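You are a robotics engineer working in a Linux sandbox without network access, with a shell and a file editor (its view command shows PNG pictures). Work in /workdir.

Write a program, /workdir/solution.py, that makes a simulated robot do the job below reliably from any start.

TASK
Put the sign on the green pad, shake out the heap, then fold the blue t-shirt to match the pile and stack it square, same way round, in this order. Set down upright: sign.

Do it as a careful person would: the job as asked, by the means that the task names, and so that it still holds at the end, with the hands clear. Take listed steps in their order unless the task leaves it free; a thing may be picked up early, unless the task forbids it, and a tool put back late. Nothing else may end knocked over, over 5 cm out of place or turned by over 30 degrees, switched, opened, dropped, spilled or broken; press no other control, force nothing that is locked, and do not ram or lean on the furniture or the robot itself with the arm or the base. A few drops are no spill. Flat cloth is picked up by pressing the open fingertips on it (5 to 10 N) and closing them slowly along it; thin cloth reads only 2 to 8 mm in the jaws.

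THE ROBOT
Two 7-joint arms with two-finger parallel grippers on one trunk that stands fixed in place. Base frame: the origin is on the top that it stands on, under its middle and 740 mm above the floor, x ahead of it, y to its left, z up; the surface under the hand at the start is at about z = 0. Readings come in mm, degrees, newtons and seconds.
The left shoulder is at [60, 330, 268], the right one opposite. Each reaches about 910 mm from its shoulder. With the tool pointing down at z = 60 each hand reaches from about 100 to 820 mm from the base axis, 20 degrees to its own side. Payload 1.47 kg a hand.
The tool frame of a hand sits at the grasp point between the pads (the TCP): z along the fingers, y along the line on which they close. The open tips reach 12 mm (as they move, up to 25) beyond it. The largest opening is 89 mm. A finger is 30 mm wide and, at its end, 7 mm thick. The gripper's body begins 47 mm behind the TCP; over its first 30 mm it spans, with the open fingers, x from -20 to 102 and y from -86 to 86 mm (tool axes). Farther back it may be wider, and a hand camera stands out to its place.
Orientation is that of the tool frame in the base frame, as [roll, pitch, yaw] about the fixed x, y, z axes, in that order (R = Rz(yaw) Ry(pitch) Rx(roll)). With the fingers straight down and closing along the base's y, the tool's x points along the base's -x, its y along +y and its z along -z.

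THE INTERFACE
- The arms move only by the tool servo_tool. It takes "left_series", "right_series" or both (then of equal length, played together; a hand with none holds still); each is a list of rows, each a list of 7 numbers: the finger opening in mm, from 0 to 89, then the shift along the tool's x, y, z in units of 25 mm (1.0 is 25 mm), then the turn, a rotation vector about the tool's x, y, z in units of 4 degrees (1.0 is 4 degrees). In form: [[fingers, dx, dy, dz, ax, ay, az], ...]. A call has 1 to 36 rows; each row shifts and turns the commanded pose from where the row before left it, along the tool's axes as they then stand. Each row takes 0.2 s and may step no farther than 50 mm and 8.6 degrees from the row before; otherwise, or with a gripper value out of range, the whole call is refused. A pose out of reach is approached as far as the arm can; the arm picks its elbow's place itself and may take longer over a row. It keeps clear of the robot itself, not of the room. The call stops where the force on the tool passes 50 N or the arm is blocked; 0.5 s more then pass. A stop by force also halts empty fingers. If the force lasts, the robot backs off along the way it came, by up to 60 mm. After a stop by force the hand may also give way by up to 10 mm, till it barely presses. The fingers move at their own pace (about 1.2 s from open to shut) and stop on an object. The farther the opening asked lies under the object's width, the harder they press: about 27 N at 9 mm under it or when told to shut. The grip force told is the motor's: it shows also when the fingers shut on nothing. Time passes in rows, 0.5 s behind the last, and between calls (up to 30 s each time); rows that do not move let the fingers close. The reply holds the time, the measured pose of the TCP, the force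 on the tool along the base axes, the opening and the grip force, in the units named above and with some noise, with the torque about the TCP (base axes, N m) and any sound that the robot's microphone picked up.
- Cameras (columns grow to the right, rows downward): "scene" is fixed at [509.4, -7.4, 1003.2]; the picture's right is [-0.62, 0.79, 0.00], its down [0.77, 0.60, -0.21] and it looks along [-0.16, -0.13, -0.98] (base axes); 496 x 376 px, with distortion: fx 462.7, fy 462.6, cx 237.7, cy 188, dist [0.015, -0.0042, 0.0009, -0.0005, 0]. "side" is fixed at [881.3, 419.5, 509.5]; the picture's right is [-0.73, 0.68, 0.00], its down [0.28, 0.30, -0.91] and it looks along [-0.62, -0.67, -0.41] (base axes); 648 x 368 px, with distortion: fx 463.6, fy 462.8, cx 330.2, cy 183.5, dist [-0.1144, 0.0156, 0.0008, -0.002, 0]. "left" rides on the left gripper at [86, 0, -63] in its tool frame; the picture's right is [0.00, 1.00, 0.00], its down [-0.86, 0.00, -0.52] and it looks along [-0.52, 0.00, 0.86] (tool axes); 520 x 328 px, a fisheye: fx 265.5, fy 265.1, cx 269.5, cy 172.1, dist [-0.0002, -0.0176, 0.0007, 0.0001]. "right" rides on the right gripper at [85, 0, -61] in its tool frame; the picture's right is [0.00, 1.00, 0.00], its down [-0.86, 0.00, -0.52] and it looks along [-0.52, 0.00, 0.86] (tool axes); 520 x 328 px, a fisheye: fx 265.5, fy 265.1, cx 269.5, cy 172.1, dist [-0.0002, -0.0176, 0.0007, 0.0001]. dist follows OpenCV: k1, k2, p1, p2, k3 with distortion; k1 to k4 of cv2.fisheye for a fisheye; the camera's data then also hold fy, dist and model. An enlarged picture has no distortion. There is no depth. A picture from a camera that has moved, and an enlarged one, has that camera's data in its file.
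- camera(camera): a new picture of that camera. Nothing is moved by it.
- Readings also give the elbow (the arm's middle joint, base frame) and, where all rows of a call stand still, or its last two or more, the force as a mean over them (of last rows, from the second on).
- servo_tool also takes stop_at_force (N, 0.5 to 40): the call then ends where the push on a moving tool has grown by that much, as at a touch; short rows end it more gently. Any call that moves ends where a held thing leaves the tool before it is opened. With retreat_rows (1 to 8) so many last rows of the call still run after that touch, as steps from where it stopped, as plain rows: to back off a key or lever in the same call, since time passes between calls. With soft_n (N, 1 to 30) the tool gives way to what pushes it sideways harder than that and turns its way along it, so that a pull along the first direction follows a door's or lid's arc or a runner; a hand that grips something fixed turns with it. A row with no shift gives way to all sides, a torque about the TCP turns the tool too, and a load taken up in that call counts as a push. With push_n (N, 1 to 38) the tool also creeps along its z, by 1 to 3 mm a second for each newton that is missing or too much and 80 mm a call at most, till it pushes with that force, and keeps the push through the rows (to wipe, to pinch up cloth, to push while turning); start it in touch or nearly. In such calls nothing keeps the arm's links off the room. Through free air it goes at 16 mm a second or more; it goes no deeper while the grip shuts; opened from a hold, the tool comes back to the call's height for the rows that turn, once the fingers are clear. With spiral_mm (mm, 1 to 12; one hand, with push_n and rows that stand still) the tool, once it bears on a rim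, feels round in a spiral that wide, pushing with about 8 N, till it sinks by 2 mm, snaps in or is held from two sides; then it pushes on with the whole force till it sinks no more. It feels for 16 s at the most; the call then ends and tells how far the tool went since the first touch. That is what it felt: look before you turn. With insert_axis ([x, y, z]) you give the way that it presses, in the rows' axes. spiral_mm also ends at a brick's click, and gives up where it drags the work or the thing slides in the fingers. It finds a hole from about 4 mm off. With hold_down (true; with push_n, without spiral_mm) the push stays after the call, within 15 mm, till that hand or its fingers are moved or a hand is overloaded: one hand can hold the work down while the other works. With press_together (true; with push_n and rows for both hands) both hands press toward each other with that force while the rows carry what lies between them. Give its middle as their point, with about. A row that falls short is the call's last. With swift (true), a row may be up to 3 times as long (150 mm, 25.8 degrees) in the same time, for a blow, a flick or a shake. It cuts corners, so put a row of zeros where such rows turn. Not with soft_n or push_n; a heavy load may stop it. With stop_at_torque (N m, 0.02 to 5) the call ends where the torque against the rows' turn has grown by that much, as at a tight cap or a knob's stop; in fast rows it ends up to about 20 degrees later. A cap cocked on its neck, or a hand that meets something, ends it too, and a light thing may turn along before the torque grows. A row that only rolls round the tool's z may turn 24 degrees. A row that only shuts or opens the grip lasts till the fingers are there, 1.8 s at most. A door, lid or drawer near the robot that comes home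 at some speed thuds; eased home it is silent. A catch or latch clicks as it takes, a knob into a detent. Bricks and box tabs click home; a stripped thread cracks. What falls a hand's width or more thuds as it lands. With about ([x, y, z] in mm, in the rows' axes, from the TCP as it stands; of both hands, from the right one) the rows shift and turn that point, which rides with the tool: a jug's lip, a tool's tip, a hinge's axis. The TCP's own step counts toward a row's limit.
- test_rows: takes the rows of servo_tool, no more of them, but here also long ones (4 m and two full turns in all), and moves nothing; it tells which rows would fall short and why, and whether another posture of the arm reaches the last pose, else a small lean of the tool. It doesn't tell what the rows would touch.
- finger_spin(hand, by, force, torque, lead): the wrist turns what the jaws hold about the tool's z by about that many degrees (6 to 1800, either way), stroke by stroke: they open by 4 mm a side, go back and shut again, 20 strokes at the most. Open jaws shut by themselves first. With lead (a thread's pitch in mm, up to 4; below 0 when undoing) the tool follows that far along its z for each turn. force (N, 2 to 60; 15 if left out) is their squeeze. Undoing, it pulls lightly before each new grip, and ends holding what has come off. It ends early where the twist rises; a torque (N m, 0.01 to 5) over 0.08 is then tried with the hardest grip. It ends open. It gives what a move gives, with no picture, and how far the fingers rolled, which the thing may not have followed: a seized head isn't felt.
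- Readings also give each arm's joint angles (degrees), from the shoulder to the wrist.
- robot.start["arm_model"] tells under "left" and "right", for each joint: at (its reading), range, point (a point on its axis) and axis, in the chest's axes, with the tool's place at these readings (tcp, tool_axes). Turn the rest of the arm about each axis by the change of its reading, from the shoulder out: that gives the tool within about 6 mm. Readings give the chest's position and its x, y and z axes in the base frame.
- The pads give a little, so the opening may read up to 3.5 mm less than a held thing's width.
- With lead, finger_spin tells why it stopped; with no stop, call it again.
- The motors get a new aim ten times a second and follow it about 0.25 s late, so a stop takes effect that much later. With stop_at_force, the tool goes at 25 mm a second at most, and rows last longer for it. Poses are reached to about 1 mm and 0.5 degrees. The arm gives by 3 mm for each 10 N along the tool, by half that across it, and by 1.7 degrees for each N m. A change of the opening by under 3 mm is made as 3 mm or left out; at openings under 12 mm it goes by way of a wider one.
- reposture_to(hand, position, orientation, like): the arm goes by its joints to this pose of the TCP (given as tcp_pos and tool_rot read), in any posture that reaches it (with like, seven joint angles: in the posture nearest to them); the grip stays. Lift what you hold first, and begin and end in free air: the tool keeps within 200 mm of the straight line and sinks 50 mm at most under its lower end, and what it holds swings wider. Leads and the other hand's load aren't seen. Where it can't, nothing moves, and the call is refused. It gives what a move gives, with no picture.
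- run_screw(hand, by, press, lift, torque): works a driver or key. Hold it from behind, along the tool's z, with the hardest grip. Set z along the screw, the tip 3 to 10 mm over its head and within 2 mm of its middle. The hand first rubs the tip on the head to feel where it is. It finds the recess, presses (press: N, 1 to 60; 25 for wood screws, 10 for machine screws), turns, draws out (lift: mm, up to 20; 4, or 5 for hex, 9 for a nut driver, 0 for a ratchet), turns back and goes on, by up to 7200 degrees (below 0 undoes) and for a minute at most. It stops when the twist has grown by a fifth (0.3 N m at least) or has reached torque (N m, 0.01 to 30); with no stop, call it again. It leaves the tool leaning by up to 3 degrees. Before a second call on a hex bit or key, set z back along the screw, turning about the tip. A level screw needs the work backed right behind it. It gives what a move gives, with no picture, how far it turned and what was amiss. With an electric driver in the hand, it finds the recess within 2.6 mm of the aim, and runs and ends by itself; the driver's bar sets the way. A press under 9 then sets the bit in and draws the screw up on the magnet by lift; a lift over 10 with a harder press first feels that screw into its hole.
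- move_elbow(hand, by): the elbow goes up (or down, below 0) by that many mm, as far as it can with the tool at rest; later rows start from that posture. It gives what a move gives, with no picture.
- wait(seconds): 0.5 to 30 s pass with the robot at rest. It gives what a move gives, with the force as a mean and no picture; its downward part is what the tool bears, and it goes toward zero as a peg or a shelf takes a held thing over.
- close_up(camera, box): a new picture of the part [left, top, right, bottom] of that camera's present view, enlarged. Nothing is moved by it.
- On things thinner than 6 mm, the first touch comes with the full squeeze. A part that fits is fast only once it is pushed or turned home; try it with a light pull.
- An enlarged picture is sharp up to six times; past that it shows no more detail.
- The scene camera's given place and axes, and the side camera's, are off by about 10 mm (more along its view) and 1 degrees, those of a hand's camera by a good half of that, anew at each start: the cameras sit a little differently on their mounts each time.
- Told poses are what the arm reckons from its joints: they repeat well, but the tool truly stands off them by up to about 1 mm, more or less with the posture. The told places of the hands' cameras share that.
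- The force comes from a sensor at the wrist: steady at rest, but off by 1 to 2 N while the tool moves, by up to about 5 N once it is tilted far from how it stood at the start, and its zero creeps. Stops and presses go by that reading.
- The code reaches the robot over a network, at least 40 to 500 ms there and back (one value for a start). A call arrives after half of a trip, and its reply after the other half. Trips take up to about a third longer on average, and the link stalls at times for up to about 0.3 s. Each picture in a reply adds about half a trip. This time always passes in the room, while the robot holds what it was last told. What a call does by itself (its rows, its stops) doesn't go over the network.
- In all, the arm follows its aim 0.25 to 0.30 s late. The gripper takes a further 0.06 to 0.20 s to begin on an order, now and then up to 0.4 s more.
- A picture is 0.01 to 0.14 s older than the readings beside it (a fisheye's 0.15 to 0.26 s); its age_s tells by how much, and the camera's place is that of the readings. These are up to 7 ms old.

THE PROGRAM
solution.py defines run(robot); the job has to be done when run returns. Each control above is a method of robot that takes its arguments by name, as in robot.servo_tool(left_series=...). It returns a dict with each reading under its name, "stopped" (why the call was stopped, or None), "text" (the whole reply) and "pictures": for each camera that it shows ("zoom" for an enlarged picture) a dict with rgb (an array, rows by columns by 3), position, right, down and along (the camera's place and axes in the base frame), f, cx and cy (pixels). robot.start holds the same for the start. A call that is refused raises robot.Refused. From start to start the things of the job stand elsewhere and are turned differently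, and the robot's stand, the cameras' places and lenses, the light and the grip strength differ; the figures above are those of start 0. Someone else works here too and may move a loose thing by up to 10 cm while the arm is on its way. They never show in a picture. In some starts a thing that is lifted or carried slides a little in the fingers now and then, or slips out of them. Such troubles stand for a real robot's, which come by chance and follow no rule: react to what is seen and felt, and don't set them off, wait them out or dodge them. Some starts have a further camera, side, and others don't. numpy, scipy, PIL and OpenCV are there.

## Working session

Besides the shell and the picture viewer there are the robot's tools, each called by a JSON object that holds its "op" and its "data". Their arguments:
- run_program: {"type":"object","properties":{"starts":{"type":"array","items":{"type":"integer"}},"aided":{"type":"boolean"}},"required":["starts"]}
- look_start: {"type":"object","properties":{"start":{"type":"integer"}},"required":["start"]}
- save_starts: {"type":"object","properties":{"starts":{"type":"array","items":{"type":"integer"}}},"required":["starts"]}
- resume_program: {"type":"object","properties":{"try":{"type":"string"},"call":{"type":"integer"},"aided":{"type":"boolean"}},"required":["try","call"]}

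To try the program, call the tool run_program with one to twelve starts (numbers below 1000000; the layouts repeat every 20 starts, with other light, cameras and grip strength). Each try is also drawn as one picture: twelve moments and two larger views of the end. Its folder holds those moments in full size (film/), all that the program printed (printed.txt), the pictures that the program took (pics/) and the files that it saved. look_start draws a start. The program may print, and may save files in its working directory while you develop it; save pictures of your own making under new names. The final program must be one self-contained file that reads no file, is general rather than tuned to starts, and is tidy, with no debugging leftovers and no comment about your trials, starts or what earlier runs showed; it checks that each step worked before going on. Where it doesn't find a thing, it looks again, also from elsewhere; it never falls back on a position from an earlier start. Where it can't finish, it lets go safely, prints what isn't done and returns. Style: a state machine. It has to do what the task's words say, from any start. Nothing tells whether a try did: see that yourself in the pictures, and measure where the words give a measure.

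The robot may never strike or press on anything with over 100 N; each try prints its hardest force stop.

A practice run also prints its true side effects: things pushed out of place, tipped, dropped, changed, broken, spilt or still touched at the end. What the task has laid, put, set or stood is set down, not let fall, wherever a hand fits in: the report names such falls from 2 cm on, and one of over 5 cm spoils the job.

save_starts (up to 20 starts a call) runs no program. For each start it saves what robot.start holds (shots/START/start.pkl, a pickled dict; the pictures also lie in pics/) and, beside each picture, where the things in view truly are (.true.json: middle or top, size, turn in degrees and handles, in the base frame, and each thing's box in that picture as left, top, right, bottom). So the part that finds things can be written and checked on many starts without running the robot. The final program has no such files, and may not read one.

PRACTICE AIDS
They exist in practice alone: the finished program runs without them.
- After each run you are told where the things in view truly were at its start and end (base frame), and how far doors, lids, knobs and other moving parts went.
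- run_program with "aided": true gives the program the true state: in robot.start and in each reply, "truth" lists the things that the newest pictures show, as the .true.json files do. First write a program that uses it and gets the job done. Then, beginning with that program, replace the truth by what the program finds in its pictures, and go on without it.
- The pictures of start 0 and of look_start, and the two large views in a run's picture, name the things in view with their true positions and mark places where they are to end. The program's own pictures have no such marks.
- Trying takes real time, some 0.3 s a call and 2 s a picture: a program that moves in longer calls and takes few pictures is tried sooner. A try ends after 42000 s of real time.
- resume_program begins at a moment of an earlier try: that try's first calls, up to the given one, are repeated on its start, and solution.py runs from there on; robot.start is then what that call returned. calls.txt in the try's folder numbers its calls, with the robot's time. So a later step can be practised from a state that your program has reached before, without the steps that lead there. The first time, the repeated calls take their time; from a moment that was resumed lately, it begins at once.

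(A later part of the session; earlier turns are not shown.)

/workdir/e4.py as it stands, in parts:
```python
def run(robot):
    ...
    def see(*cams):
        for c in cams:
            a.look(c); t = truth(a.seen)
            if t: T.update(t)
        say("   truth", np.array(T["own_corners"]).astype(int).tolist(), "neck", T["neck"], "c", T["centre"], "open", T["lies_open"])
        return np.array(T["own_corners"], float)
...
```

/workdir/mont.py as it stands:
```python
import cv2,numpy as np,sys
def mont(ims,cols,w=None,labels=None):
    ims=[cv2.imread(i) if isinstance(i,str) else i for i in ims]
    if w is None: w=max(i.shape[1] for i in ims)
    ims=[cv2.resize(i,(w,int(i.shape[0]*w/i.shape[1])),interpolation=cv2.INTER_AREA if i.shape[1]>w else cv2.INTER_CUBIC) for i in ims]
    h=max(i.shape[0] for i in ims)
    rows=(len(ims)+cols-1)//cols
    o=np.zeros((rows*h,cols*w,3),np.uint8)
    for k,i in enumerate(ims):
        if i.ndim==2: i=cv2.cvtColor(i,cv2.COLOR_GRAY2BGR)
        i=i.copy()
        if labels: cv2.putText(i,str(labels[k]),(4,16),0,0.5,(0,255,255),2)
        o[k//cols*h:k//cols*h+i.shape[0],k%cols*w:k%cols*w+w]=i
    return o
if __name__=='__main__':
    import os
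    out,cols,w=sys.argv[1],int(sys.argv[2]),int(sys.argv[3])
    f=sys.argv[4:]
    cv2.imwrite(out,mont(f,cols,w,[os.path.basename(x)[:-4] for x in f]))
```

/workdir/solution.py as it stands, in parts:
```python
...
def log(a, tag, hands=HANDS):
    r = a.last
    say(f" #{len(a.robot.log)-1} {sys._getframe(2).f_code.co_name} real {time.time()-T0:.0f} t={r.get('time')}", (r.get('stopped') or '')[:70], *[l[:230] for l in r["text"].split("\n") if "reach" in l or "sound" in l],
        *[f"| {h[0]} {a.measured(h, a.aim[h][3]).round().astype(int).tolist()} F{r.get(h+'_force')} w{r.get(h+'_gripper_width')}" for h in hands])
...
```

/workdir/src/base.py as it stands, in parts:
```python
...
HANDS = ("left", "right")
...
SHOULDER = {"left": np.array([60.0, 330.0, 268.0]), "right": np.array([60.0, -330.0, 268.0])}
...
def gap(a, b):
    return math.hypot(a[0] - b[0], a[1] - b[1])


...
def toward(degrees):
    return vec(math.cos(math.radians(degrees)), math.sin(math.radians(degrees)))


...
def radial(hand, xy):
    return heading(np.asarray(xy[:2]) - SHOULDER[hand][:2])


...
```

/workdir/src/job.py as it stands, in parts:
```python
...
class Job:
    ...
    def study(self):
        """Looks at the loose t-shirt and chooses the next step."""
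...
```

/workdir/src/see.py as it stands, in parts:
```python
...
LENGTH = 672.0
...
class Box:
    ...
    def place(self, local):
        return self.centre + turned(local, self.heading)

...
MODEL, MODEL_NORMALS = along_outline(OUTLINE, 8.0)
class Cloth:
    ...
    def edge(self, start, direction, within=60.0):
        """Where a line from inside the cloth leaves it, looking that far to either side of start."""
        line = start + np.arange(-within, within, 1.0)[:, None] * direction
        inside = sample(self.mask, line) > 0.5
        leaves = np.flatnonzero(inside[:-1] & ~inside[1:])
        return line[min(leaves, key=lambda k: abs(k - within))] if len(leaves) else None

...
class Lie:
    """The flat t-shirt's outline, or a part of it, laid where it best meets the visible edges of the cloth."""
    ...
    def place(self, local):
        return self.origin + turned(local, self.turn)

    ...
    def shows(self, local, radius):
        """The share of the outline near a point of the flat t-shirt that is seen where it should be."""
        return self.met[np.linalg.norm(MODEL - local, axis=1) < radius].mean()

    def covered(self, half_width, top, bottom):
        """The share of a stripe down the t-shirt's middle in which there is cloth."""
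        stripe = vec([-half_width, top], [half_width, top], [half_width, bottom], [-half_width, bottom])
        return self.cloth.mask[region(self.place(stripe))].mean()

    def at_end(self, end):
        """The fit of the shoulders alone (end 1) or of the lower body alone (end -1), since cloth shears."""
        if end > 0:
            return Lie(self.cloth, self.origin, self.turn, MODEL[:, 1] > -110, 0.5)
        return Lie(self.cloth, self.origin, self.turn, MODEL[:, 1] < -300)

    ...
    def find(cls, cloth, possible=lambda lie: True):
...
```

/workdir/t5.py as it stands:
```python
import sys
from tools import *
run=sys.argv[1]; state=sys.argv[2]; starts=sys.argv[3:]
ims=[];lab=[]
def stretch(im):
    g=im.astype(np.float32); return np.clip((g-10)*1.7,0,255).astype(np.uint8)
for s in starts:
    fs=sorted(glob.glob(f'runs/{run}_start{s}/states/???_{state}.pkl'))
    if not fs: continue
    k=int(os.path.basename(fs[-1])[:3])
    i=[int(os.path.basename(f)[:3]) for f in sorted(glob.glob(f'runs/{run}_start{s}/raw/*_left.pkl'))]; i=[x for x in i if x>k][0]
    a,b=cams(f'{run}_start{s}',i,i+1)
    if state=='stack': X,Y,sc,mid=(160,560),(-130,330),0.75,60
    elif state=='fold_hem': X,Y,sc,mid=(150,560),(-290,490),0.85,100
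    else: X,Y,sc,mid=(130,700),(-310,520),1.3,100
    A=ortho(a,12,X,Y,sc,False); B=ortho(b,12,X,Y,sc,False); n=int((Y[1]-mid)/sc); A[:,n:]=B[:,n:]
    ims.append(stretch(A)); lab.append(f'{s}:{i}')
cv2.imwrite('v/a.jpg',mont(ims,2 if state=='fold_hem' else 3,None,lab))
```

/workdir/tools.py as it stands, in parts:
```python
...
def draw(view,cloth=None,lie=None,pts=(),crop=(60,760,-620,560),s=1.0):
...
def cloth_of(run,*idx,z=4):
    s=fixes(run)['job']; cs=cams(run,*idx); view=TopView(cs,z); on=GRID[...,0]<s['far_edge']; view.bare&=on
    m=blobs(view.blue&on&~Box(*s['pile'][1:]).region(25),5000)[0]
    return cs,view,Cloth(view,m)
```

```bash
cd /workdir; python3 t5.py 019 fold_hem 7 16 && python3 - <<'E'
import cv2; print(cv2.imread('/workdir/v/a.jpg').shape)
E
for s in 8 16 12; do echo "--- $s"; sed -n '/== stack/,$p' runs/016_start$s/log.txt | cut -c1-200 | grep -v truth | head -24; done
```

```text
(483, 1836, 3)
--- 8
== stack 1
 #84 look_from real 4832 t=180.8  | l [380, 250, 517, -14, 14, -3] F[-0.4, 0.2, 0.0] w36.0 | r [312, -69, 517, 46, 16, 17] F[0.1, 0.1, 0.4] w35.6
   #86 cloth area 97504 ink 0
packet [353.  99.] [357. 283.] 88.1 6
 #87 look_from real 4841 t=183.1  | r [440, -385, 428, -8, 24, -4] F[0.3, 0.0, 0.5] w35.6
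edges [array([154., 122.]), array([ 154., -122.])]
 #89 pinch real 4905 t=188.8  | l [236, 230, 7, -2, 0, 0] F[-0.3, -0.5, 1.6] w62.4 | r [477, 220, 4, 8, 0, 0] F[0.3, -0.2, 1.1] w62.0
 #90 pinch real 5171 t=193.4  | l [238, 230, 9, -2, 0, 0] F[-0.2, -0.4, 7.4] w6.4 | r [478, 221, 7, 8, 0, 0] F[1.5, -0.4, 8.0] w6.8
 #92 carry real 5350 t=196.7  | l [228, 26, 397, -2, 0, 0] F[0.3, -0.4, -0.4] w5.2 | r [473, 20, 395, 8, 1, 1] F[-0.3, 0.0, -0.3] w4.8
 #94 carry real 5584 t=202.3  | l [553, -292, 348, -90, 25, -31] F[-0.1, 0.3, -0.1] w4.8 | r [551, -536, 349, -80, 0, 0] F[0.1, 0.4, -0.7] w4.0
 #96 carry real 5803 t=206.7  | l [294, -291, 62, -90, 0, 0] F[1.3, -0.7, 1.8] w4.8 | r [290, -536, 63, -81, 0, 0] F[1.2, 0.8, 1.4] w4.4
 #98 let_go real 5973 t=210.9  | l [204, -291, 146, -90, 0, 0] F[0.1, -0.3, 0.4] w40.0 | r [201, -534, 149, -80, 0, 0] F[0.0, 0.1, 0.1] w40.4
== check_stack 1
 #99 look_from real 5987 t=214.2  | l [329, 198, 398, -20, 0, 0] F[0.1, -0.3, 0.2] w40.0 | r [370, -412, 496, -15, 18, -5] F[0.1, 0.1, 0.1] w40.4
      {'name': 'blue tour t-shirt', 'centre': [382.0, -414.0, 61.0], 'corners': [[236.0, -273.0, 58.0], [203.0, -548.0, 65.0], [515.0, -563.0, 66.0], [529.0, -272.0, 70.0]], 'top_z': 94.0, 'lies_open'
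      {'name': 'blue tour t-shirt', 'centre': [382.0, -414.0, 61.0], 'corners': [[236.0, -273.0, 58.0], [203.0, -548.0, 65.0], [515.0, -563.0, 66.0], [529.0, -272.0, 70.0]], 'top_z': 94.0, 'lies_open'
stack [-14.  -3.] [366. 290.] -0.7 7
      {'name': 'blue tour t-shirt', 'centre': [382.0, -414.0, 61.0], 'corners': [[236.0, -273.0, 58.0], [203.0, -548.0, 65.0], [515.0, -563.0, 66.0], [529.0, -272.0, 70.0]], 'top_z': 94.0, 'lies_open'
== brush 1
 #103 brush real 6153 t=220.8  | l [216, -304, 151, -90, 0, 0] F[-0.1, -0.4, 0.2] w14.0 | r [213, -522, 153, -80, -1, 0] F[0.2, 0.2, 0.4] w14.4
== check_stack 2
 #104 look_from real 6217 t=223.7  | l [330, 198, 397, -20, 0, 0] F[-0.1, -0.4, 0.3] w14.0 | r [369, -411, 497, -15, 18, -5] F[0.2, 0.5, 0.5] w14.4
      {'name': 'blue tour t-shirt', 'centre': [279.0, -415.0, 54.0], 'corners': [[147.0, -553.0, 36.0], [401.0, -571.0, 55.0], [425.0, -275.0, 69.0], [158.0, -278.0, 32.0]], 'top_z': 90.0, 'lies_open'
      {'name': 'blue tour t-shirt', 'centre': [279.0, -415.0, 54.0], 'corners': [[147.0, -553.0, 36.0], [401.0, -571.0, 55.0], [425.0, -275.0, 69.0], [158.0, -278.0, 32.0]], 'top_z': 90.0, 'lies_open'
--- 16
== stack 1
 #94 look_from real 4950 t=219.3  | l [380, 251, 516, -14, 14, -4] F[-0.1, -0.4, -0.3] w36.7 | r [311, -69, 517, 46, 16, 17] F[-0.1, 0.5, 0.1] w35.6
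   #96 cloth area 101588 ink 0
packet [364.  90.] [367. 297.] 82.8 8
 #97 look_from real 4969 t=222.7  | r [429, -393, 428, -10, 23, -4] F[0.3, 1.4, 0.9] w35.6
edges [array([149., 129.]), array([ 159., -129.])]
 #99 pinch real 5034 t=227.7  | l [250, 220, 7, -8, 0, 0] F[-0.4, -0.4, -0.3] w77.2 | r [504, 196, 4, 3, 0, 0] F[0.4, 0.0, 0.1] w77.7
 #100 pinch real 5330 t=233.1  | l [253, 217, 6, -7, 0, 0] F[0.1, -0.8, 9.0] w8.4 | r [506, 197, 5, 3, 0, 0] F[-0.7, -1.8, 9.1] w6.8
 #102 carry real 5513 t=237.2  | l [225, 15, 395, -7, 0, 0] F[0.6, -0.5, -1.4] w7.3 | r [481, -18, 394, 3, 0, 0] F[-0.7, 0.2, -0.6] w6.4
 #104 carry real 5749 t=243.2  | l [548, -294, 332, -90, 23, -29] F[-0.2, -2.2, -1.5] w6.8 | r [547, -553, 344, -80, 0, 0] F[0.3, 1.6, -0.4] w6.4
 #106 carry real 5936 t=247.2  | l [301, -295, 67, -90, 0, 0] F[1.0, -1.2, 1.1] w7.3 | r [298, -553, 66, -80, 0, 0] F[0.9, 1.2, 0.4] w6.4
 #108 let_go real 6254 t=251.9  | l [200, -295, 141, -90, 0, 0] F[-0.2, -0.3, -0.4] w29.9 | r [200, -552, 141, -80, 0, 0] F[0.3, 0.0, -0.3] w29.9
== check_stack 1
 #109 look_from real 6278 t=255.2  | l [330, 201, 398, -20, 0, 0] F[-0.3, -0.4, -0.3] w29.9 | r [368, -425, 500, -17, 17, -6] F[0.4, 1.1, 0.6] w29.9
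      {'name': 'blue tour t-shirt', 'centre': [384.0, -389.0, 60.0], 'corners': [[199.0, -309.0, 64.0], [189.0, -577.0, 44.0], [493.0, -495.0, 56.0], [509.0, -217.0, 6.0]], 'top_z': 108.0, 'lies_open'
      {'name': 'blue tour t-shirt', 'centre': [384.0, -389.0, 60.0], 'corners': [[199.0, -309.0, 64.0], [189.0, -577.0, 44.0], [493.0, -495.0, 56.0], [509.0, -217.0, 6.0]], 'top_z': 108.0, 'lies_open'
stack [-28.  13.] [386. 296.] 9.3 39
      {'name': 'blue tour t-shirt', 'centre': [384.0, -389.0, 60.0], 'corners': [[199.0, -309.0, 64.0], [189.0, -577.0, 44.0], [493.0, -495.0, 56.0], [509.0, -217.0, 6.0]], 'top_z': 108.0, 'lies_open'
== brush 1
 #113 brush real 6407 t=261.9  | l [205, -313, 156, -90, 0, 0] F[-0.4, -0.3, -0.3] w14.1 | r [204, -533, 156, -80, 0, 0] F[0.3, 0.1, -0.2] w14.1
== check_stack 2
 #114 look_from real 6474 t=264.3  | l [330, 201, 399, -20, 0, 0] F[-0.3, -0.3, -0.3] w14.1 | r [368, -425, 500, -17, 17, -5] F[0.3, 1.0, 0.5] w14.1
      {'name': 'blue tour t-shirt', 'centre': [287.0, -392.0, 53.0], 'corners': [[126.0, -567.0, 32.0], [395.0, -498.0, 70.0], [464.0, -220.0, 14.0], [135.0, -313.0, 3.0]], 'top_z': 99.0, 'lies_open':
      {'name': 'blue tour t-shirt', 'centre': [287.0, -392.0, 53.0], 'corners': [[126.0, -567.0, 32.0], [395.0, -498.0, 70.0], [464.0, -220.0, 14.0], [135.0, -313.0, 3.0]], 'top_z': 99.0, 'lies_open':
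--- 12
== stack 1
 #94 look_from real 5367 t=223.6  | l [382, 252, 515, -14, 14, -4] F[0.3, 0.1, -0.5] w36.0 | r [309, -69, 516, 46, 17, 17] F[0.0, -0.5, -0.3] w36.0
   #96 cloth area 96648 ink 0
packet [354. 120.] [358. 284.] 88.9 4
 #97 look_from real 5383 t=227.0  | r [440, -391, 429, -9, 24, -4] F[0.4, -0.2, -0.1] w36.0
pad [ 598. -336.] [126.  45.] -85.6 pile [ 397. -416.] [366. 290.] 3.8
edges [array([152., 122.]), array([ 156., -122.])]
 #99 pinch real 5444 t=234.5  | l [236, 236, 6, -2, 0, -3] F[0.3, -0.3, -0.1] w84.0 | r [476, 235, 6, 9, 0, -3] F[-0.2, -0.2, -0.4] w83.6
 #100 pinch real 5728 t=240.4  | l [238, 236, 8, -1, 0, -4] F[1.5, -1.5, 7.2] w10.9 | r [479, 235, 4, 9, 0, -3] F[-0.3, -2.1, 8.6] w7.5
 #102 carry real 5946 t=245.2  | l [229, 22, 395, -1, 0, 1] F[1.7, -0.1, -1.0] w9.2 | r [473, 19, 392, 9, 1, 1] F[-1.2, -0.2, -1.1] w7.5
 #104 carry real 6202 t=250.7  | l [551, -287, 321, -86, 22, -27] F[0.5, -1.2, -0.7] w8.8 | r [568, -527, 331, -76, 0, 0] F[-0.3, 1.0, -0.9] w6.8
 #106 carry real 6394 t=254.7  | l [317, -298, 65, -86, 0, 0] F[1.1, -0.9, 2.4] w9.2 | r [331, -542, 65, -76, 0, 0] F[1.8, 1.8, 1.8] w6.8
 #108 let_go real 6610 t=259.2  | l [211, -303, 141, -86, 0, 0] F[0.0, -0.6, -0.6] w55.8 | r [225, -548, 142, -76, 0, 0] F[0.0, -0.1, -0.7] w55.8
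== check_stack 1
 #109 look_from real 6635 t=261.6  | l [333, 201, 400, -20, 0, 0] F[0.1, -0.9, -0.5] w55.8 | r [369, -414, 500, -15, 19, -5] F[-0.1, -0.2, 0.0] w55.8
      {'name': 'blue tour t-shirt', 'centre': [362.0, -418.0, 60.0], 'corners': [[202.0, -289.0, 40.0], [206.0, -528.0, 75.0], [494.0, -557.0, 67.0], [497.0, -269.0, 57.0]], 'top_z': 95.0, 'lies_open'
      {'name': 'blue tour t-shirt', 'centre': [362.0, -418.0, 60.0], 'corners': [[202.0, -289.0, 40.0], [206.0, -528.0, 75.0], [494.0, -557.0, 67.0], [497.0, -269.0, 57.0]], 'top_z': 95.0, 'lies_open'
stack [-13.   0.] [365. 284.] -2.2 9
      {'name': 'blue tour t-shirt', 'centre': [362.0, -418.0, 60.0], 'corners': [[202.0, -289.0, 40.0], [206.0, -528.0, 75.0], [494.0, -557.0, 67.0], [497.0, -269.0, 57.0]], 'top_z': 95.0, 'lies_open'
== brush 1
 #113 brush real 6763 t=268.6  | l [215, -315, 153, -86, 0, 0] F[0.2, -0.2, -0.5] w13.6 | r [228, -536, 153, -76, 0, 0] F[-0.2, -0.4, -0.4] w13.9
== check_stack 2
 #114 look_from real 6823 t=271.1  | l [332, 202, 399, -21, 0, 0] F[-0.1, -0.1, -0.8] w13.6 | r [368, -414, 500, -15, 19, -5] F[0.0, -0.1, -0.3] w13.9
      {'name': 'blue tour t-shirt', 'centre': [248.0, -426.0, 51.0], 'corners': [[130.0, -546.0, 35.0], [364.0, -572.0, 59.0], [388.0, -285.0, 62.0], [133.0, -292.0, 1.0]], 'top_z': 89.0, 'lies_open':
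```

View /workdir/v/a.jpg

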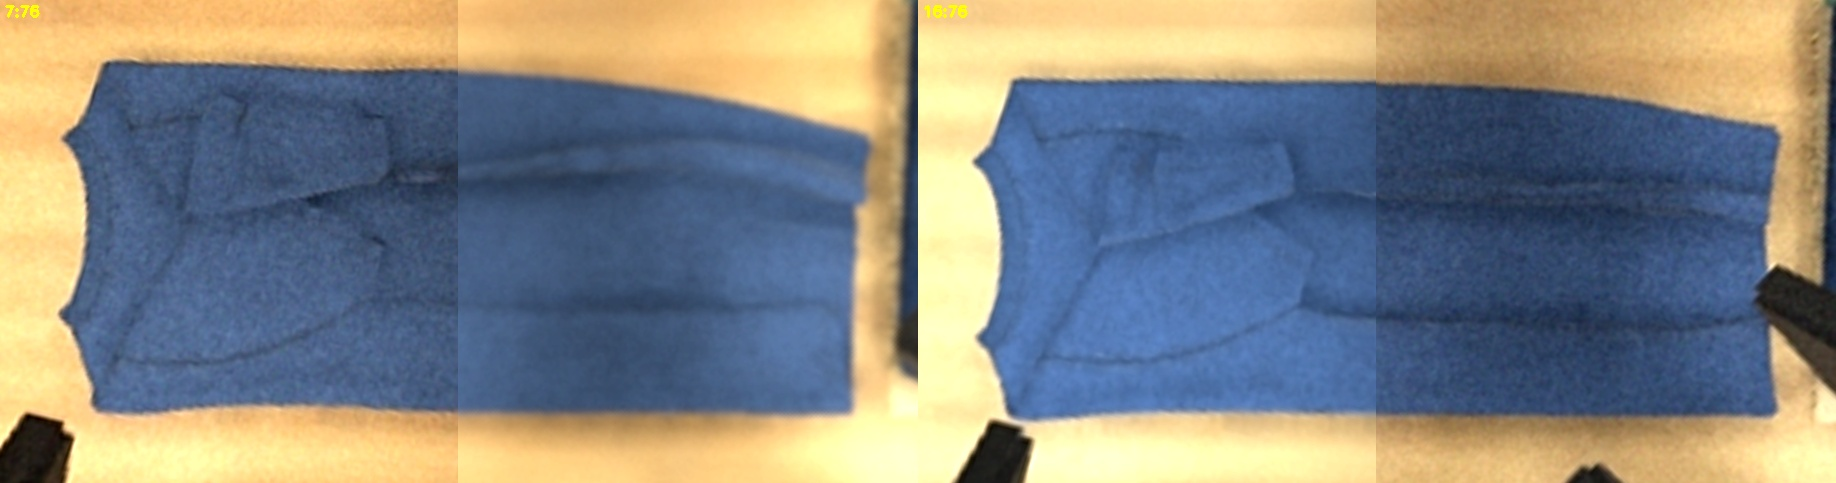

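```bash
cd /workdir; sed -n '/def fold_side/,/def fold_hem/p' v/job_016.py | tail -16; python3 - <<'E'
from tools import *
for run in ('019_start7','016_start8'):
    rec=pickle.load(open(f'runs/{run}/rec.pkl','rb')); print(run)
    for i,(n,kw,r,t) in enumerate(rec):
        if n!='servo_tool' or i<40: continue
        out=[]
        for h in HANDS:
            R=Rotation.from_euler('xyz',r[h+'_tool_rot'],degrees=True).as_matrix(); tip=np.array(r[h+'_tcp_pos'])+25*R[:,2]
            z=R[:,2]; w=tip-272*z-SHOULDER[h]; al=w@z; d=np.hypot(al,np.linalg.norm(w-al*z)-76)
            out.append(f"{tip.round().astype(int).tolist()} d{d:.0f} rad{radial(h,tip):.0f} {np.round(r[h+'_joint angles']).astype(int).tolist()}")
        print(i,' | '.join(out))
    break
print(rec[0][2]['arm_model']['right'])
E
```

```text
        if not self.pinch({h: (places[h], twists[h]) for h in HANDS}, 40):
            self.let_go(*HANDS)
            return self.fold_side
        start = {h: self.arms.aim[h][:2] for h in HANDS}
        gathered, height = dict(zip(HANDS, V["take"])), dict(zip(HANDS, (17, 11)))

        def at(h, angle):
            c, s = toward(angle)
            flap = (start[h] - ends[0]) @ across
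            arm = flap - gathered[h] * angle / 180
            return reach(h, start[h] + (arm * c - flap) * across, height[h] * (angle / 180) + 4 + 0.8 * arm * s, twists[h])
        self.carry(*[{h: at(h, angle) for h in HANDS} for angle in range(30, 181, 30)], step=35)
        self.let_go(*HANDS, sweep=vec(*(-V["sweep0"] * across), -6, 0, 0, 0))
        return self.fold_hem

    def fold_hem(self):
019_start7
40 [313, -66, 4] d393 rad-57 [7, 30, 50, 127, -38, 39, 144] | [299, -418, 419] d459 rad-20 [18, -41, -20, 113, -13, 107, 20]
41 [314, -67, 4] d393 rad-57 [8, 30, 49, 127, -38, 38, 144] | [298, -419, 419] d459 rad-20 [18, -41, -20, 113, -13, 107, 20]
42 [428, 56, 1016] d614 rad-37 [48, -7, -10, 60, -5, 11, -90] | [330, -399, 420] d469 rad-14 [22, -37, -20, 110, -12, 104, 13]
43 [423, 459, 349] d468 rad20 [26, -23, -36, 110, -13, 88, -87] | [330, -398, 420] d469 rad-14 [22, -37, -20, 110, -12, 104, 13]
44 [424, 460, 349] d469 rad20 [26, -23, -36, 110, -13, 88, -88] | [389, -8, 439] d480 rad44 [45, -21, 0, 108, 0, 70, 1]
46 [425, 459, 349] d469 rad20 [26, -23, -36, 110, -13, 88, -87] | [388, -61, 3] d349 rad39 [35, 13, 4, 139, -2, 28, 42]
47 [425, 459, 349] d469 rad20 [26, -23, -36, 110, -13, 88, -87] | [388, -60, 2] d347 rad39 [35, 14, 4, 139, -2, 27, 42]
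48 [452, 452, 678] d607 rad17 [23, -18, -23, 64, -16, 94, -88] | [450, -230, 678] d614 rad14 [26, -14, -7, 61, -5, 97, 18]
49 [453, 496, 679] d611 rad23 [23, -16, -31, 62, -12, 93, -95] | [450, -274, 678] d611 rad8 [25, -16, -12, 62, -2, 97, 12]
50 [618, 496, 25] d507 rad17 [14, 40, -36, 99, 29, 50, -115] | [619, -241, 25] d492 rad9 [18, 32, -9, 105, 7, 44, 6]
51 [618, 495, 114] d519 rad16 [17, 32, -41, 96, 24, 60, -112] | [620, -241, 25] d492 rad9 [18, 32, -9, 105, 7, 44, 6]
52 [316, 142, 480] d464 rad-36 [33, -40, 2, 112, 2, 88, -2] | [620, -241, 25] d492 rad9 [18, 32, -9, 104, 7, 44, 6]
54 [309, 194, 4] d208 rad-29 [34, -8, -6, 167, -2, 22, -18] | [620, -241, 25] d492 rad9 [18, 32, -9, 104, 7, 44, 6]
55 [310, 193, 2] d208 rad-29 [34, -8, -6, 167, -3, 21, -18] | [620, -241, 25] d492 rad9 [18, 32, -9, 104, 7, 44, 6]
56 [491, 347, 642] d610 rad2 [40, -12, -29, 63, -12, 97, -86] | [474, -208, 713] d608 rad16 [22, -15, -3, 64, -2, 85, 61]
57 [491, 369, 640] d608 rad5 [39, -13, -31, 64, -11, 96, -88] | [473, -230, 715] d608 rad14 [21, -16, -6, 64, -1, 86, 58]
58 [225, 390, 19] d120 rad20 [8, -47, -47, 181, -46, 50, -82] | [207, -209, 22] d116 rad39 [69, -49, -50, 181, -51, 48, 113]
59 [224, 389, 109] d148 rad20 [9, -76, -32, 176, -32, 78, -83] | [208, -209, 112] d161 rad39 [72, -70, -36, 174, -35, 75, 112]
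60 [375, 267, 519] d496 rad-11 [3, -37, 4, 104, 4, 91, -4] | [367, -69, 522] d522 rad40 [118, -41, -36, 93, -40, 99, 31]
63 [564, 400, 4] d433 rad8 [9, 26, -17, 119, 12, 36, -110] | [520, -192, 6] d405 rad17 [126, -76, -96, 120, -80, 78, -23]
64 [567, 400, 2] d433 rad8 [8, 27, -16, 119, 13, 35, -110] | [521, -191, 3] d404 rad17 [126, -76, -96, 120, -81, 78, -23]
65 [237, 388, 22] d135 rad18 [-3, -36, -23, 180, -22, 40, -95] | [239, -218, 22] d138 rad32 [87, -76, -78, 173, -76, 78, -10]
66 [208, 385, 15] d116 rad20 [14, -55, -59, 181, -55, 60, -77] | [209, -215, 15] d115 rad38 [84, -77, -78, 178, -77, 77, -7]
67 [209, 385, 104] d135 rad20 [16, -87, -39, 178, -39, 88, -76] | [209, -215, 104] d156 rad38 [88, -86, -52, 172, -51, 91, -8]
68 [378, 258, 517] d508 rad-13 [16, -34, -2, 100, -2, 94, 2] | [350, -70, 518] d513 rad42 [104, -38, -31, 97, -31, 93, 25]
71 [631, 311, 2] d497 rad-2 [16, 36, -16, 103, 14, 43, -98] | [545, -232, 2] d421 rad11 [125, -66, -103, 117, -72, 69, -34]
72 [631, 311, 2] d496 rad-2 [16, 36, -16, 103, 14, 42, -98] | [545, -232, 2] d420 rad11 [125, -66, -103, 117, -72, 68, -34]
73 [411, 313, 19] d279 rad-3 [22, 0, -19, 153, -1, 28, -87] | [442, -231, 13] d319 rad14 [111, -60, -95, 138, -73, 66, -25]
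74 [357, 313, 104] d247 rad-3 [20, -27, -17, 159, -11, 48, -79] | [386, -230, 97] d283 rad17 [96, -60, -73, 147, -60, 74, -26]
75 [381, 247, 518] d531 rad-14 [4, -28, 6, 94, 4, 100, -3] | [310, -70, 517] d501 rad46 [96, -39, -23, 101, -26, 92, 22]
78 [437, -238, 4] d607 rad-56 [39, 61, 30, 63, -29, 63, 57] | [224, -223, 6] d122 rad33 [62, -37, -49, 180, -49, 37, 65]
79 [439, -238, 4] d608 rad-56 [39, 61, 30, 63, -29, 64, 57] | [226, -222, 4] d122 rad33 [62, -35, -49, 180, -50, 35, 65]
80 [439, -244, 336] d612 rad-57 [33, 33, 38, 61, -23, 73, 54] | [223, -235, 338] d360 rad30 [72, -61, -18, 135, -16, 104, 62]
82 [462, 117, 22] d379 rad-28 [-1, 17, 29, 132, -15, 34, 26] | [244, 126, 23] d417 rad68 [86, 21, -19, 123, 11, 37, 63]
83 [465, 176, 96] d370 rad-21 [-13, 2, 34, 134, -2, 44, 9] | [247, 185, 97] d483 rad70 [86, 23, -18, 107, 9, 52, 67]
84 [380, 251, 515] d526 rad-14 [-13, -30, 14, 95, 11, 100, -11] | [310, -70, 517] d502 rad46 [88, -37, -21, 101, -21, 91, 18]
87 [380, 250, 515] d526 rad-14 [-13, -30, 14, 95, 11, 100, -11] | [432, -392, 428] d427 rad-9 [61, -54, -33, 118, -43, 90, 37]
89 [223, 187, 7] d143 rad-41 [21, -26, 32, 178, 30, 28, 108] | [460, 167, 7] d564 rad51 [67, 49, -22, 82, 20, 54, 134]
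90 [227, 184, 7] d143 rad-41 [21, -26, 31, 178, 30, 27, 108] | [460, 169, 9] d562 rad51 [67, 48, -22, 82, 20, 53, 134]
92 [215, 35, 326] d404 rad-62 [19, -40, 33, 126, 15, 84, 131] | [449, 19, 327] d581 rad42 [60, 17, -26, 76, 12, 95, 129]
94 [401, 46, 343] d308 rad-40 [91, -65, -63, 147, 8, 31, -29] | [399, -186, 348] d329 rad23 [34, -31, -44, 139, 50, 78, 110]
95 [399, 55, 343] d305 rad-39 [89, -66, -63, 147, 8, 32, -30] | [398, -194, 347] d331 rad22 [34, -31, -45, 138, 49, 79, 109]
97 [335, -276, 380] d449 rad-66 [161, -33, -90, 116, -8, 8, -60] | [337, -521, 380] d533 rad-35 [58, -45, -89, 92, 14, 116, 44]
99 [515, -294, 374] d546 rad-54 [176, -62, -93, 84, -61, 29, -34] | [543, -540, 375] d605 rad-24 [95, -53, -104, 65, 11, 101, 56]
101 [520, -293, 369] d547 rad-54 [176, -63, -94, 84, -62, 28, -34] | [548, -540, 355] d599 rad-23 [94, -54, -104, 68, 10, 99, 54]
103 [519, -239, 415] d528 rad-51 [165, -60, -86, 90, -58, 32, -36] | [547, -593, 393] d649 rad-28 [114, -63, -108, 26, 4, 121, 60]
104 [331, -100, 300] d528 rad-58 [170, -38, -85, 92, -38, 92, -35] | [547, -592, 394] d649 rad-28 [115, -63, -107, 26, 4, 121, 60]
105 [331, 199, 400] d462 rad-26 [97, -47, -37, 110, -28, 108, 41] | [370, -420, 500] d493 rad-16 [38, -43, -23, 103, -26, 100, 26]
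109 [331, 199, 400] d462 rad-26 [97, -47, -37, 110, -28, 108, 41] | [383, -119, 148] d519 rad33 [51, 39, 10, 94, -40, 116, 69]
111 [331, 200, 400] d462 rad-26 [97, -47, -37, 110, -28, 108, 41] | [492, -411, 329] d380 rad-11 [29, -34, -31, 131, -25, 57, 19]
{'at': [86.15, -48.24, -55.6, 126.4, -38.05, 86.82, -135.54], 'range': [[-175.0, 175.0], [-116.0, 118.0], [-175.0, 175.0], [-3.0, 181.0], [-175.0, 175.0], [-95.0, 178.0], [-175.0, 175.0]], 'point': [[60.0, -330.0, 0.0], [60.0, -330.0, 0.0], [45.3, -548.1, 195.2], [89.9, -531.3, 217.3], [369.9, -323.5, 259.1], [369.9, -323.5, 259.1], [424.1, -270.3, 162.0]], 'axis': [[0.0, 0.0, 1.0], [-0.9977, 0.0671, 0.0], [-0.05, -0.7442, 0.666], [-0.5269, 0.5862, 0.6155], [0.7126, 0.6993, -0.056], [-0.7004, 0.7138, 0.0001], [-0.0005, -0.0003, -1.0]], 'slides': [False, False, False, False, False, False, False], 'tcp': [424.0, -270.3, 12.2], 'tool_axes': [[-1.0, 0.0, 0.0005], [0.0, 1.0, -0.0003], [-0.0005, -0.0003, -1.0]]}
```

```bash
cd /workdir; cat > t7.py <<'E'
from tools import *
import re
ims=[];lab=[]
for run in sorted(glob.glob('runs/01[269]_start*')+glob.glob('runs/010_start*')):
    run=run[5:]; txt=open(f'runs/{run}/log.txt').read()
    m=re.search(r'== lay_flat 1.*?== study.*?#(\d+) cloth area',txt,re.S)
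    if not m: continue
    n=int(m.group(1))
    try: cs,view,cloth=cloth_of(run,n-1,n)
    except Exception as e: print(run,'x',repr(e)[:60]); continue
    lie=Lie.find(cloth)
    rec=pickle.load(open(f'runs/{run}/rec.pkl','rb'))
    tr=[t for k in (n-1,n) for t in rec[k][2].get('truth',[]) or [] if t['name'].startswith('blue')]
    oc=np.array(tr[-1]['own_corners']) if tr else None
    out=[];pts=[]
    for l in (lie.at_end(-1), Lie(cloth,lie.origin,lie.turn,(MODEL[:,1]<-420)&(MODEL[:,0]>30),0.0)):
        al=-toward(l.turn+90); e=cloth.edge(l.place((133,-LENGTH)),al,70)
        if e is not None: pts.append(e)
        out.append(None if e is None else (e.round().tolist(), round(l.turn), None if oc is None else round(min(gap(e,c) for c in oc[:2]))))
    print(run,n,'score',round(lie.score),'turn',round(lie.turn),'up',lie.face_up,'neck %.2f hem %.2f cov %.2f'%(lie.shows((0,0),130),lie.shows((0,-LENGTH),200),lie.covered(130,-45,-560)),out, None if oc is None else oc[:2].round().astype(int).tolist())
    ims.append(draw(view,cloth,lie,pts,crop=(100,720,-330,560),s=1.0)); lab.append(run)
cv2.imwrite('v/a.jpg',mont(ims,4,None,lab))
E
python3 t7.py
```

```text
010_start0 67 score 1174 turn -3 up True neck 1.00 hem 0.98 cov 1.00 [([527.0, -207.0], -3, 90), ([524.0, -207.0], -5, 93)] [[209, -207, 4], [617, -206, 15]]
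010_start1 67 score 975 turn -2 up True neck 0.85 hem 0.94 cov 1.00 [([532.0, -218.0], -3, 87), ([529.0, -219.0], -6, 90)] [[220, -224, 14], [619, -220, 14]]
010_start10 67 score 1332 turn 0 up True neck 1.00 hem 1.00 cov 1.00 [([542.0, -196.0], 0, 71), ([533.0, -196.0], -3, 81)] [[205, -198, 8], [613, -190, 15]]
010_start2 67 score 941 turn 4 up True neck 0.97 hem 0.44 cov 1.00 [([584.0, -253.0], 4, 28), ([571.0, -249.0], -8, 41)] [[202, -202, 35], [612, -248, 11]]
010_start3 67 score 1206 turn 2 up True neck 1.00 hem 1.00 cov 1.00 [([543.0, -238.0], 1, 69), ([531.0, -238.0], -3, 81)] [[203, -225, 21], [611, -229, 16]]
010_start5 67 score 1069 turn 3 up True neck 1.00 hem 0.64 cov 1.00 [([585.0, -227.0], 3, 55), ([583.0, -227.0], -3, 58)] [[198, -210, 8], [640, -222, 11]]
012_start0 67 score 1323 turn -3 up True neck 0.91 hem 0.94 cov 1.00 [([518.0, -199.0], -3, 91), ([515.0, -198.0], -4, 94)] [[201, -201, 6], [609, -199, 12]]
012_start15 67 score 1262 turn -3 up True neck 0.85 hem 0.90 cov 1.00 [([507.0, -221.0], -3, 88), ([505.0, -219.0], -4, 90)] [[194, -206, 12], [595, -216, 13]]
012_start2 67 score 1636 turn 2 up True neck 1.00 hem 1.00 cov 1.00 [([549.0, -221.0], 3, 66), ([538.0, -221.0], 0, 78)] [[176, -228, 3], [615, -217, 15]]
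016_start11 71 score 1597 turn 2 up True neck 1.00 hem 1.00 cov 1.00 [([548.0, -220.0], 3, 79), ([544.0, -221.0], 1, 83)] [[188, -224, 2], [627, -217, 10]]
016_start12 72 score 1376 turn 0 up True neck 1.00 hem 1.00 cov 1.00 [([527.0, -216.0], 0, 75), ([525.0, -217.0], 0, 76)] [[178, -225, 14], [601, -209, 17]]
016_start16 72 score 1448 turn 2 up True neck 1.00 hem 1.00 cov 1.00 [([551.0, -205.0], 2, 81), ([545.0, -204.0], 0, 87)] [[195, -209, 9], [632, -206, 11]]
016_start4 62 score 782 turn 4 up True neck 1.00 hem 0.14 cov 1.00 [([552.0, -244.0], 3, 9), ([560.0, -244.0], -1, 12)] [[203, -207, 2], [551, -253, 16]]
016_start7 62 score 1409 turn -1 up True neck 1.00 hem 1.00 cov 1.00 [([518.0, -213.0], -1, 75), ([512.0, -213.0], -4, 81)] [[191, -205, 17], [593, -208, 14]]
016_start8 62 score 1560 turn 2 up True neck 1.00 hem 1.00 cov 1.00 [([547.0, -190.0], 2, 75), ([545.0, -191.0], 0, 77)] [[193, -201, 14], [622, -187, 15]]
019_start11 62 score 1003 turn -1 up True neck 0.94 hem 0.82 cov 1.00 [([527.0, -225.0], -2, 78), ([519.0, -225.0], -6, 86)] [[205, -225, 16], [605, -223, 16]]
019_start12 62 score 1037 turn 5 up True neck 1.00 hem 0.18 cov 1.00 [([571.0, -204.0], 5, 32), ([528.0, -203.0], -3, 73)] [[186, -211, 23], [598, -223, 15]]
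019_start16 62 score 1409 turn 2 up True neck 1.00 hem 1.00 cov 1.00 [([548.0, -215.0], 1, 70), ([525.0, -214.0], -3, 94)] [[196, -215, 20], [618, -217, 14]]
019_start4 71 score 820 turn 7 up True neck 1.00 hem 0.30 cov 1.00 [([600.0, -243.0], 7, 1), ([593.0, -242.0], -8, 6)] [[170, -204, 19], [599, -242, 13]]
019_start7 62 score 1256 turn -3 up True neck 0.71 hem 0.94 cov 1.00 [([519.0, -208.0], -3, 94), ([515.0, -208.0], -5, 98)] [[210, -215, 2], [613, -208, 11]]
019_start8 62 score 1232 turn -3 up True neck 0.68 hem 0.94 cov 1.00 [([519.0, -204.0], -3, 85), ([515.0, -204.0], -5, 89)] [[201, -212, 2], [604, -207, 14]]
```

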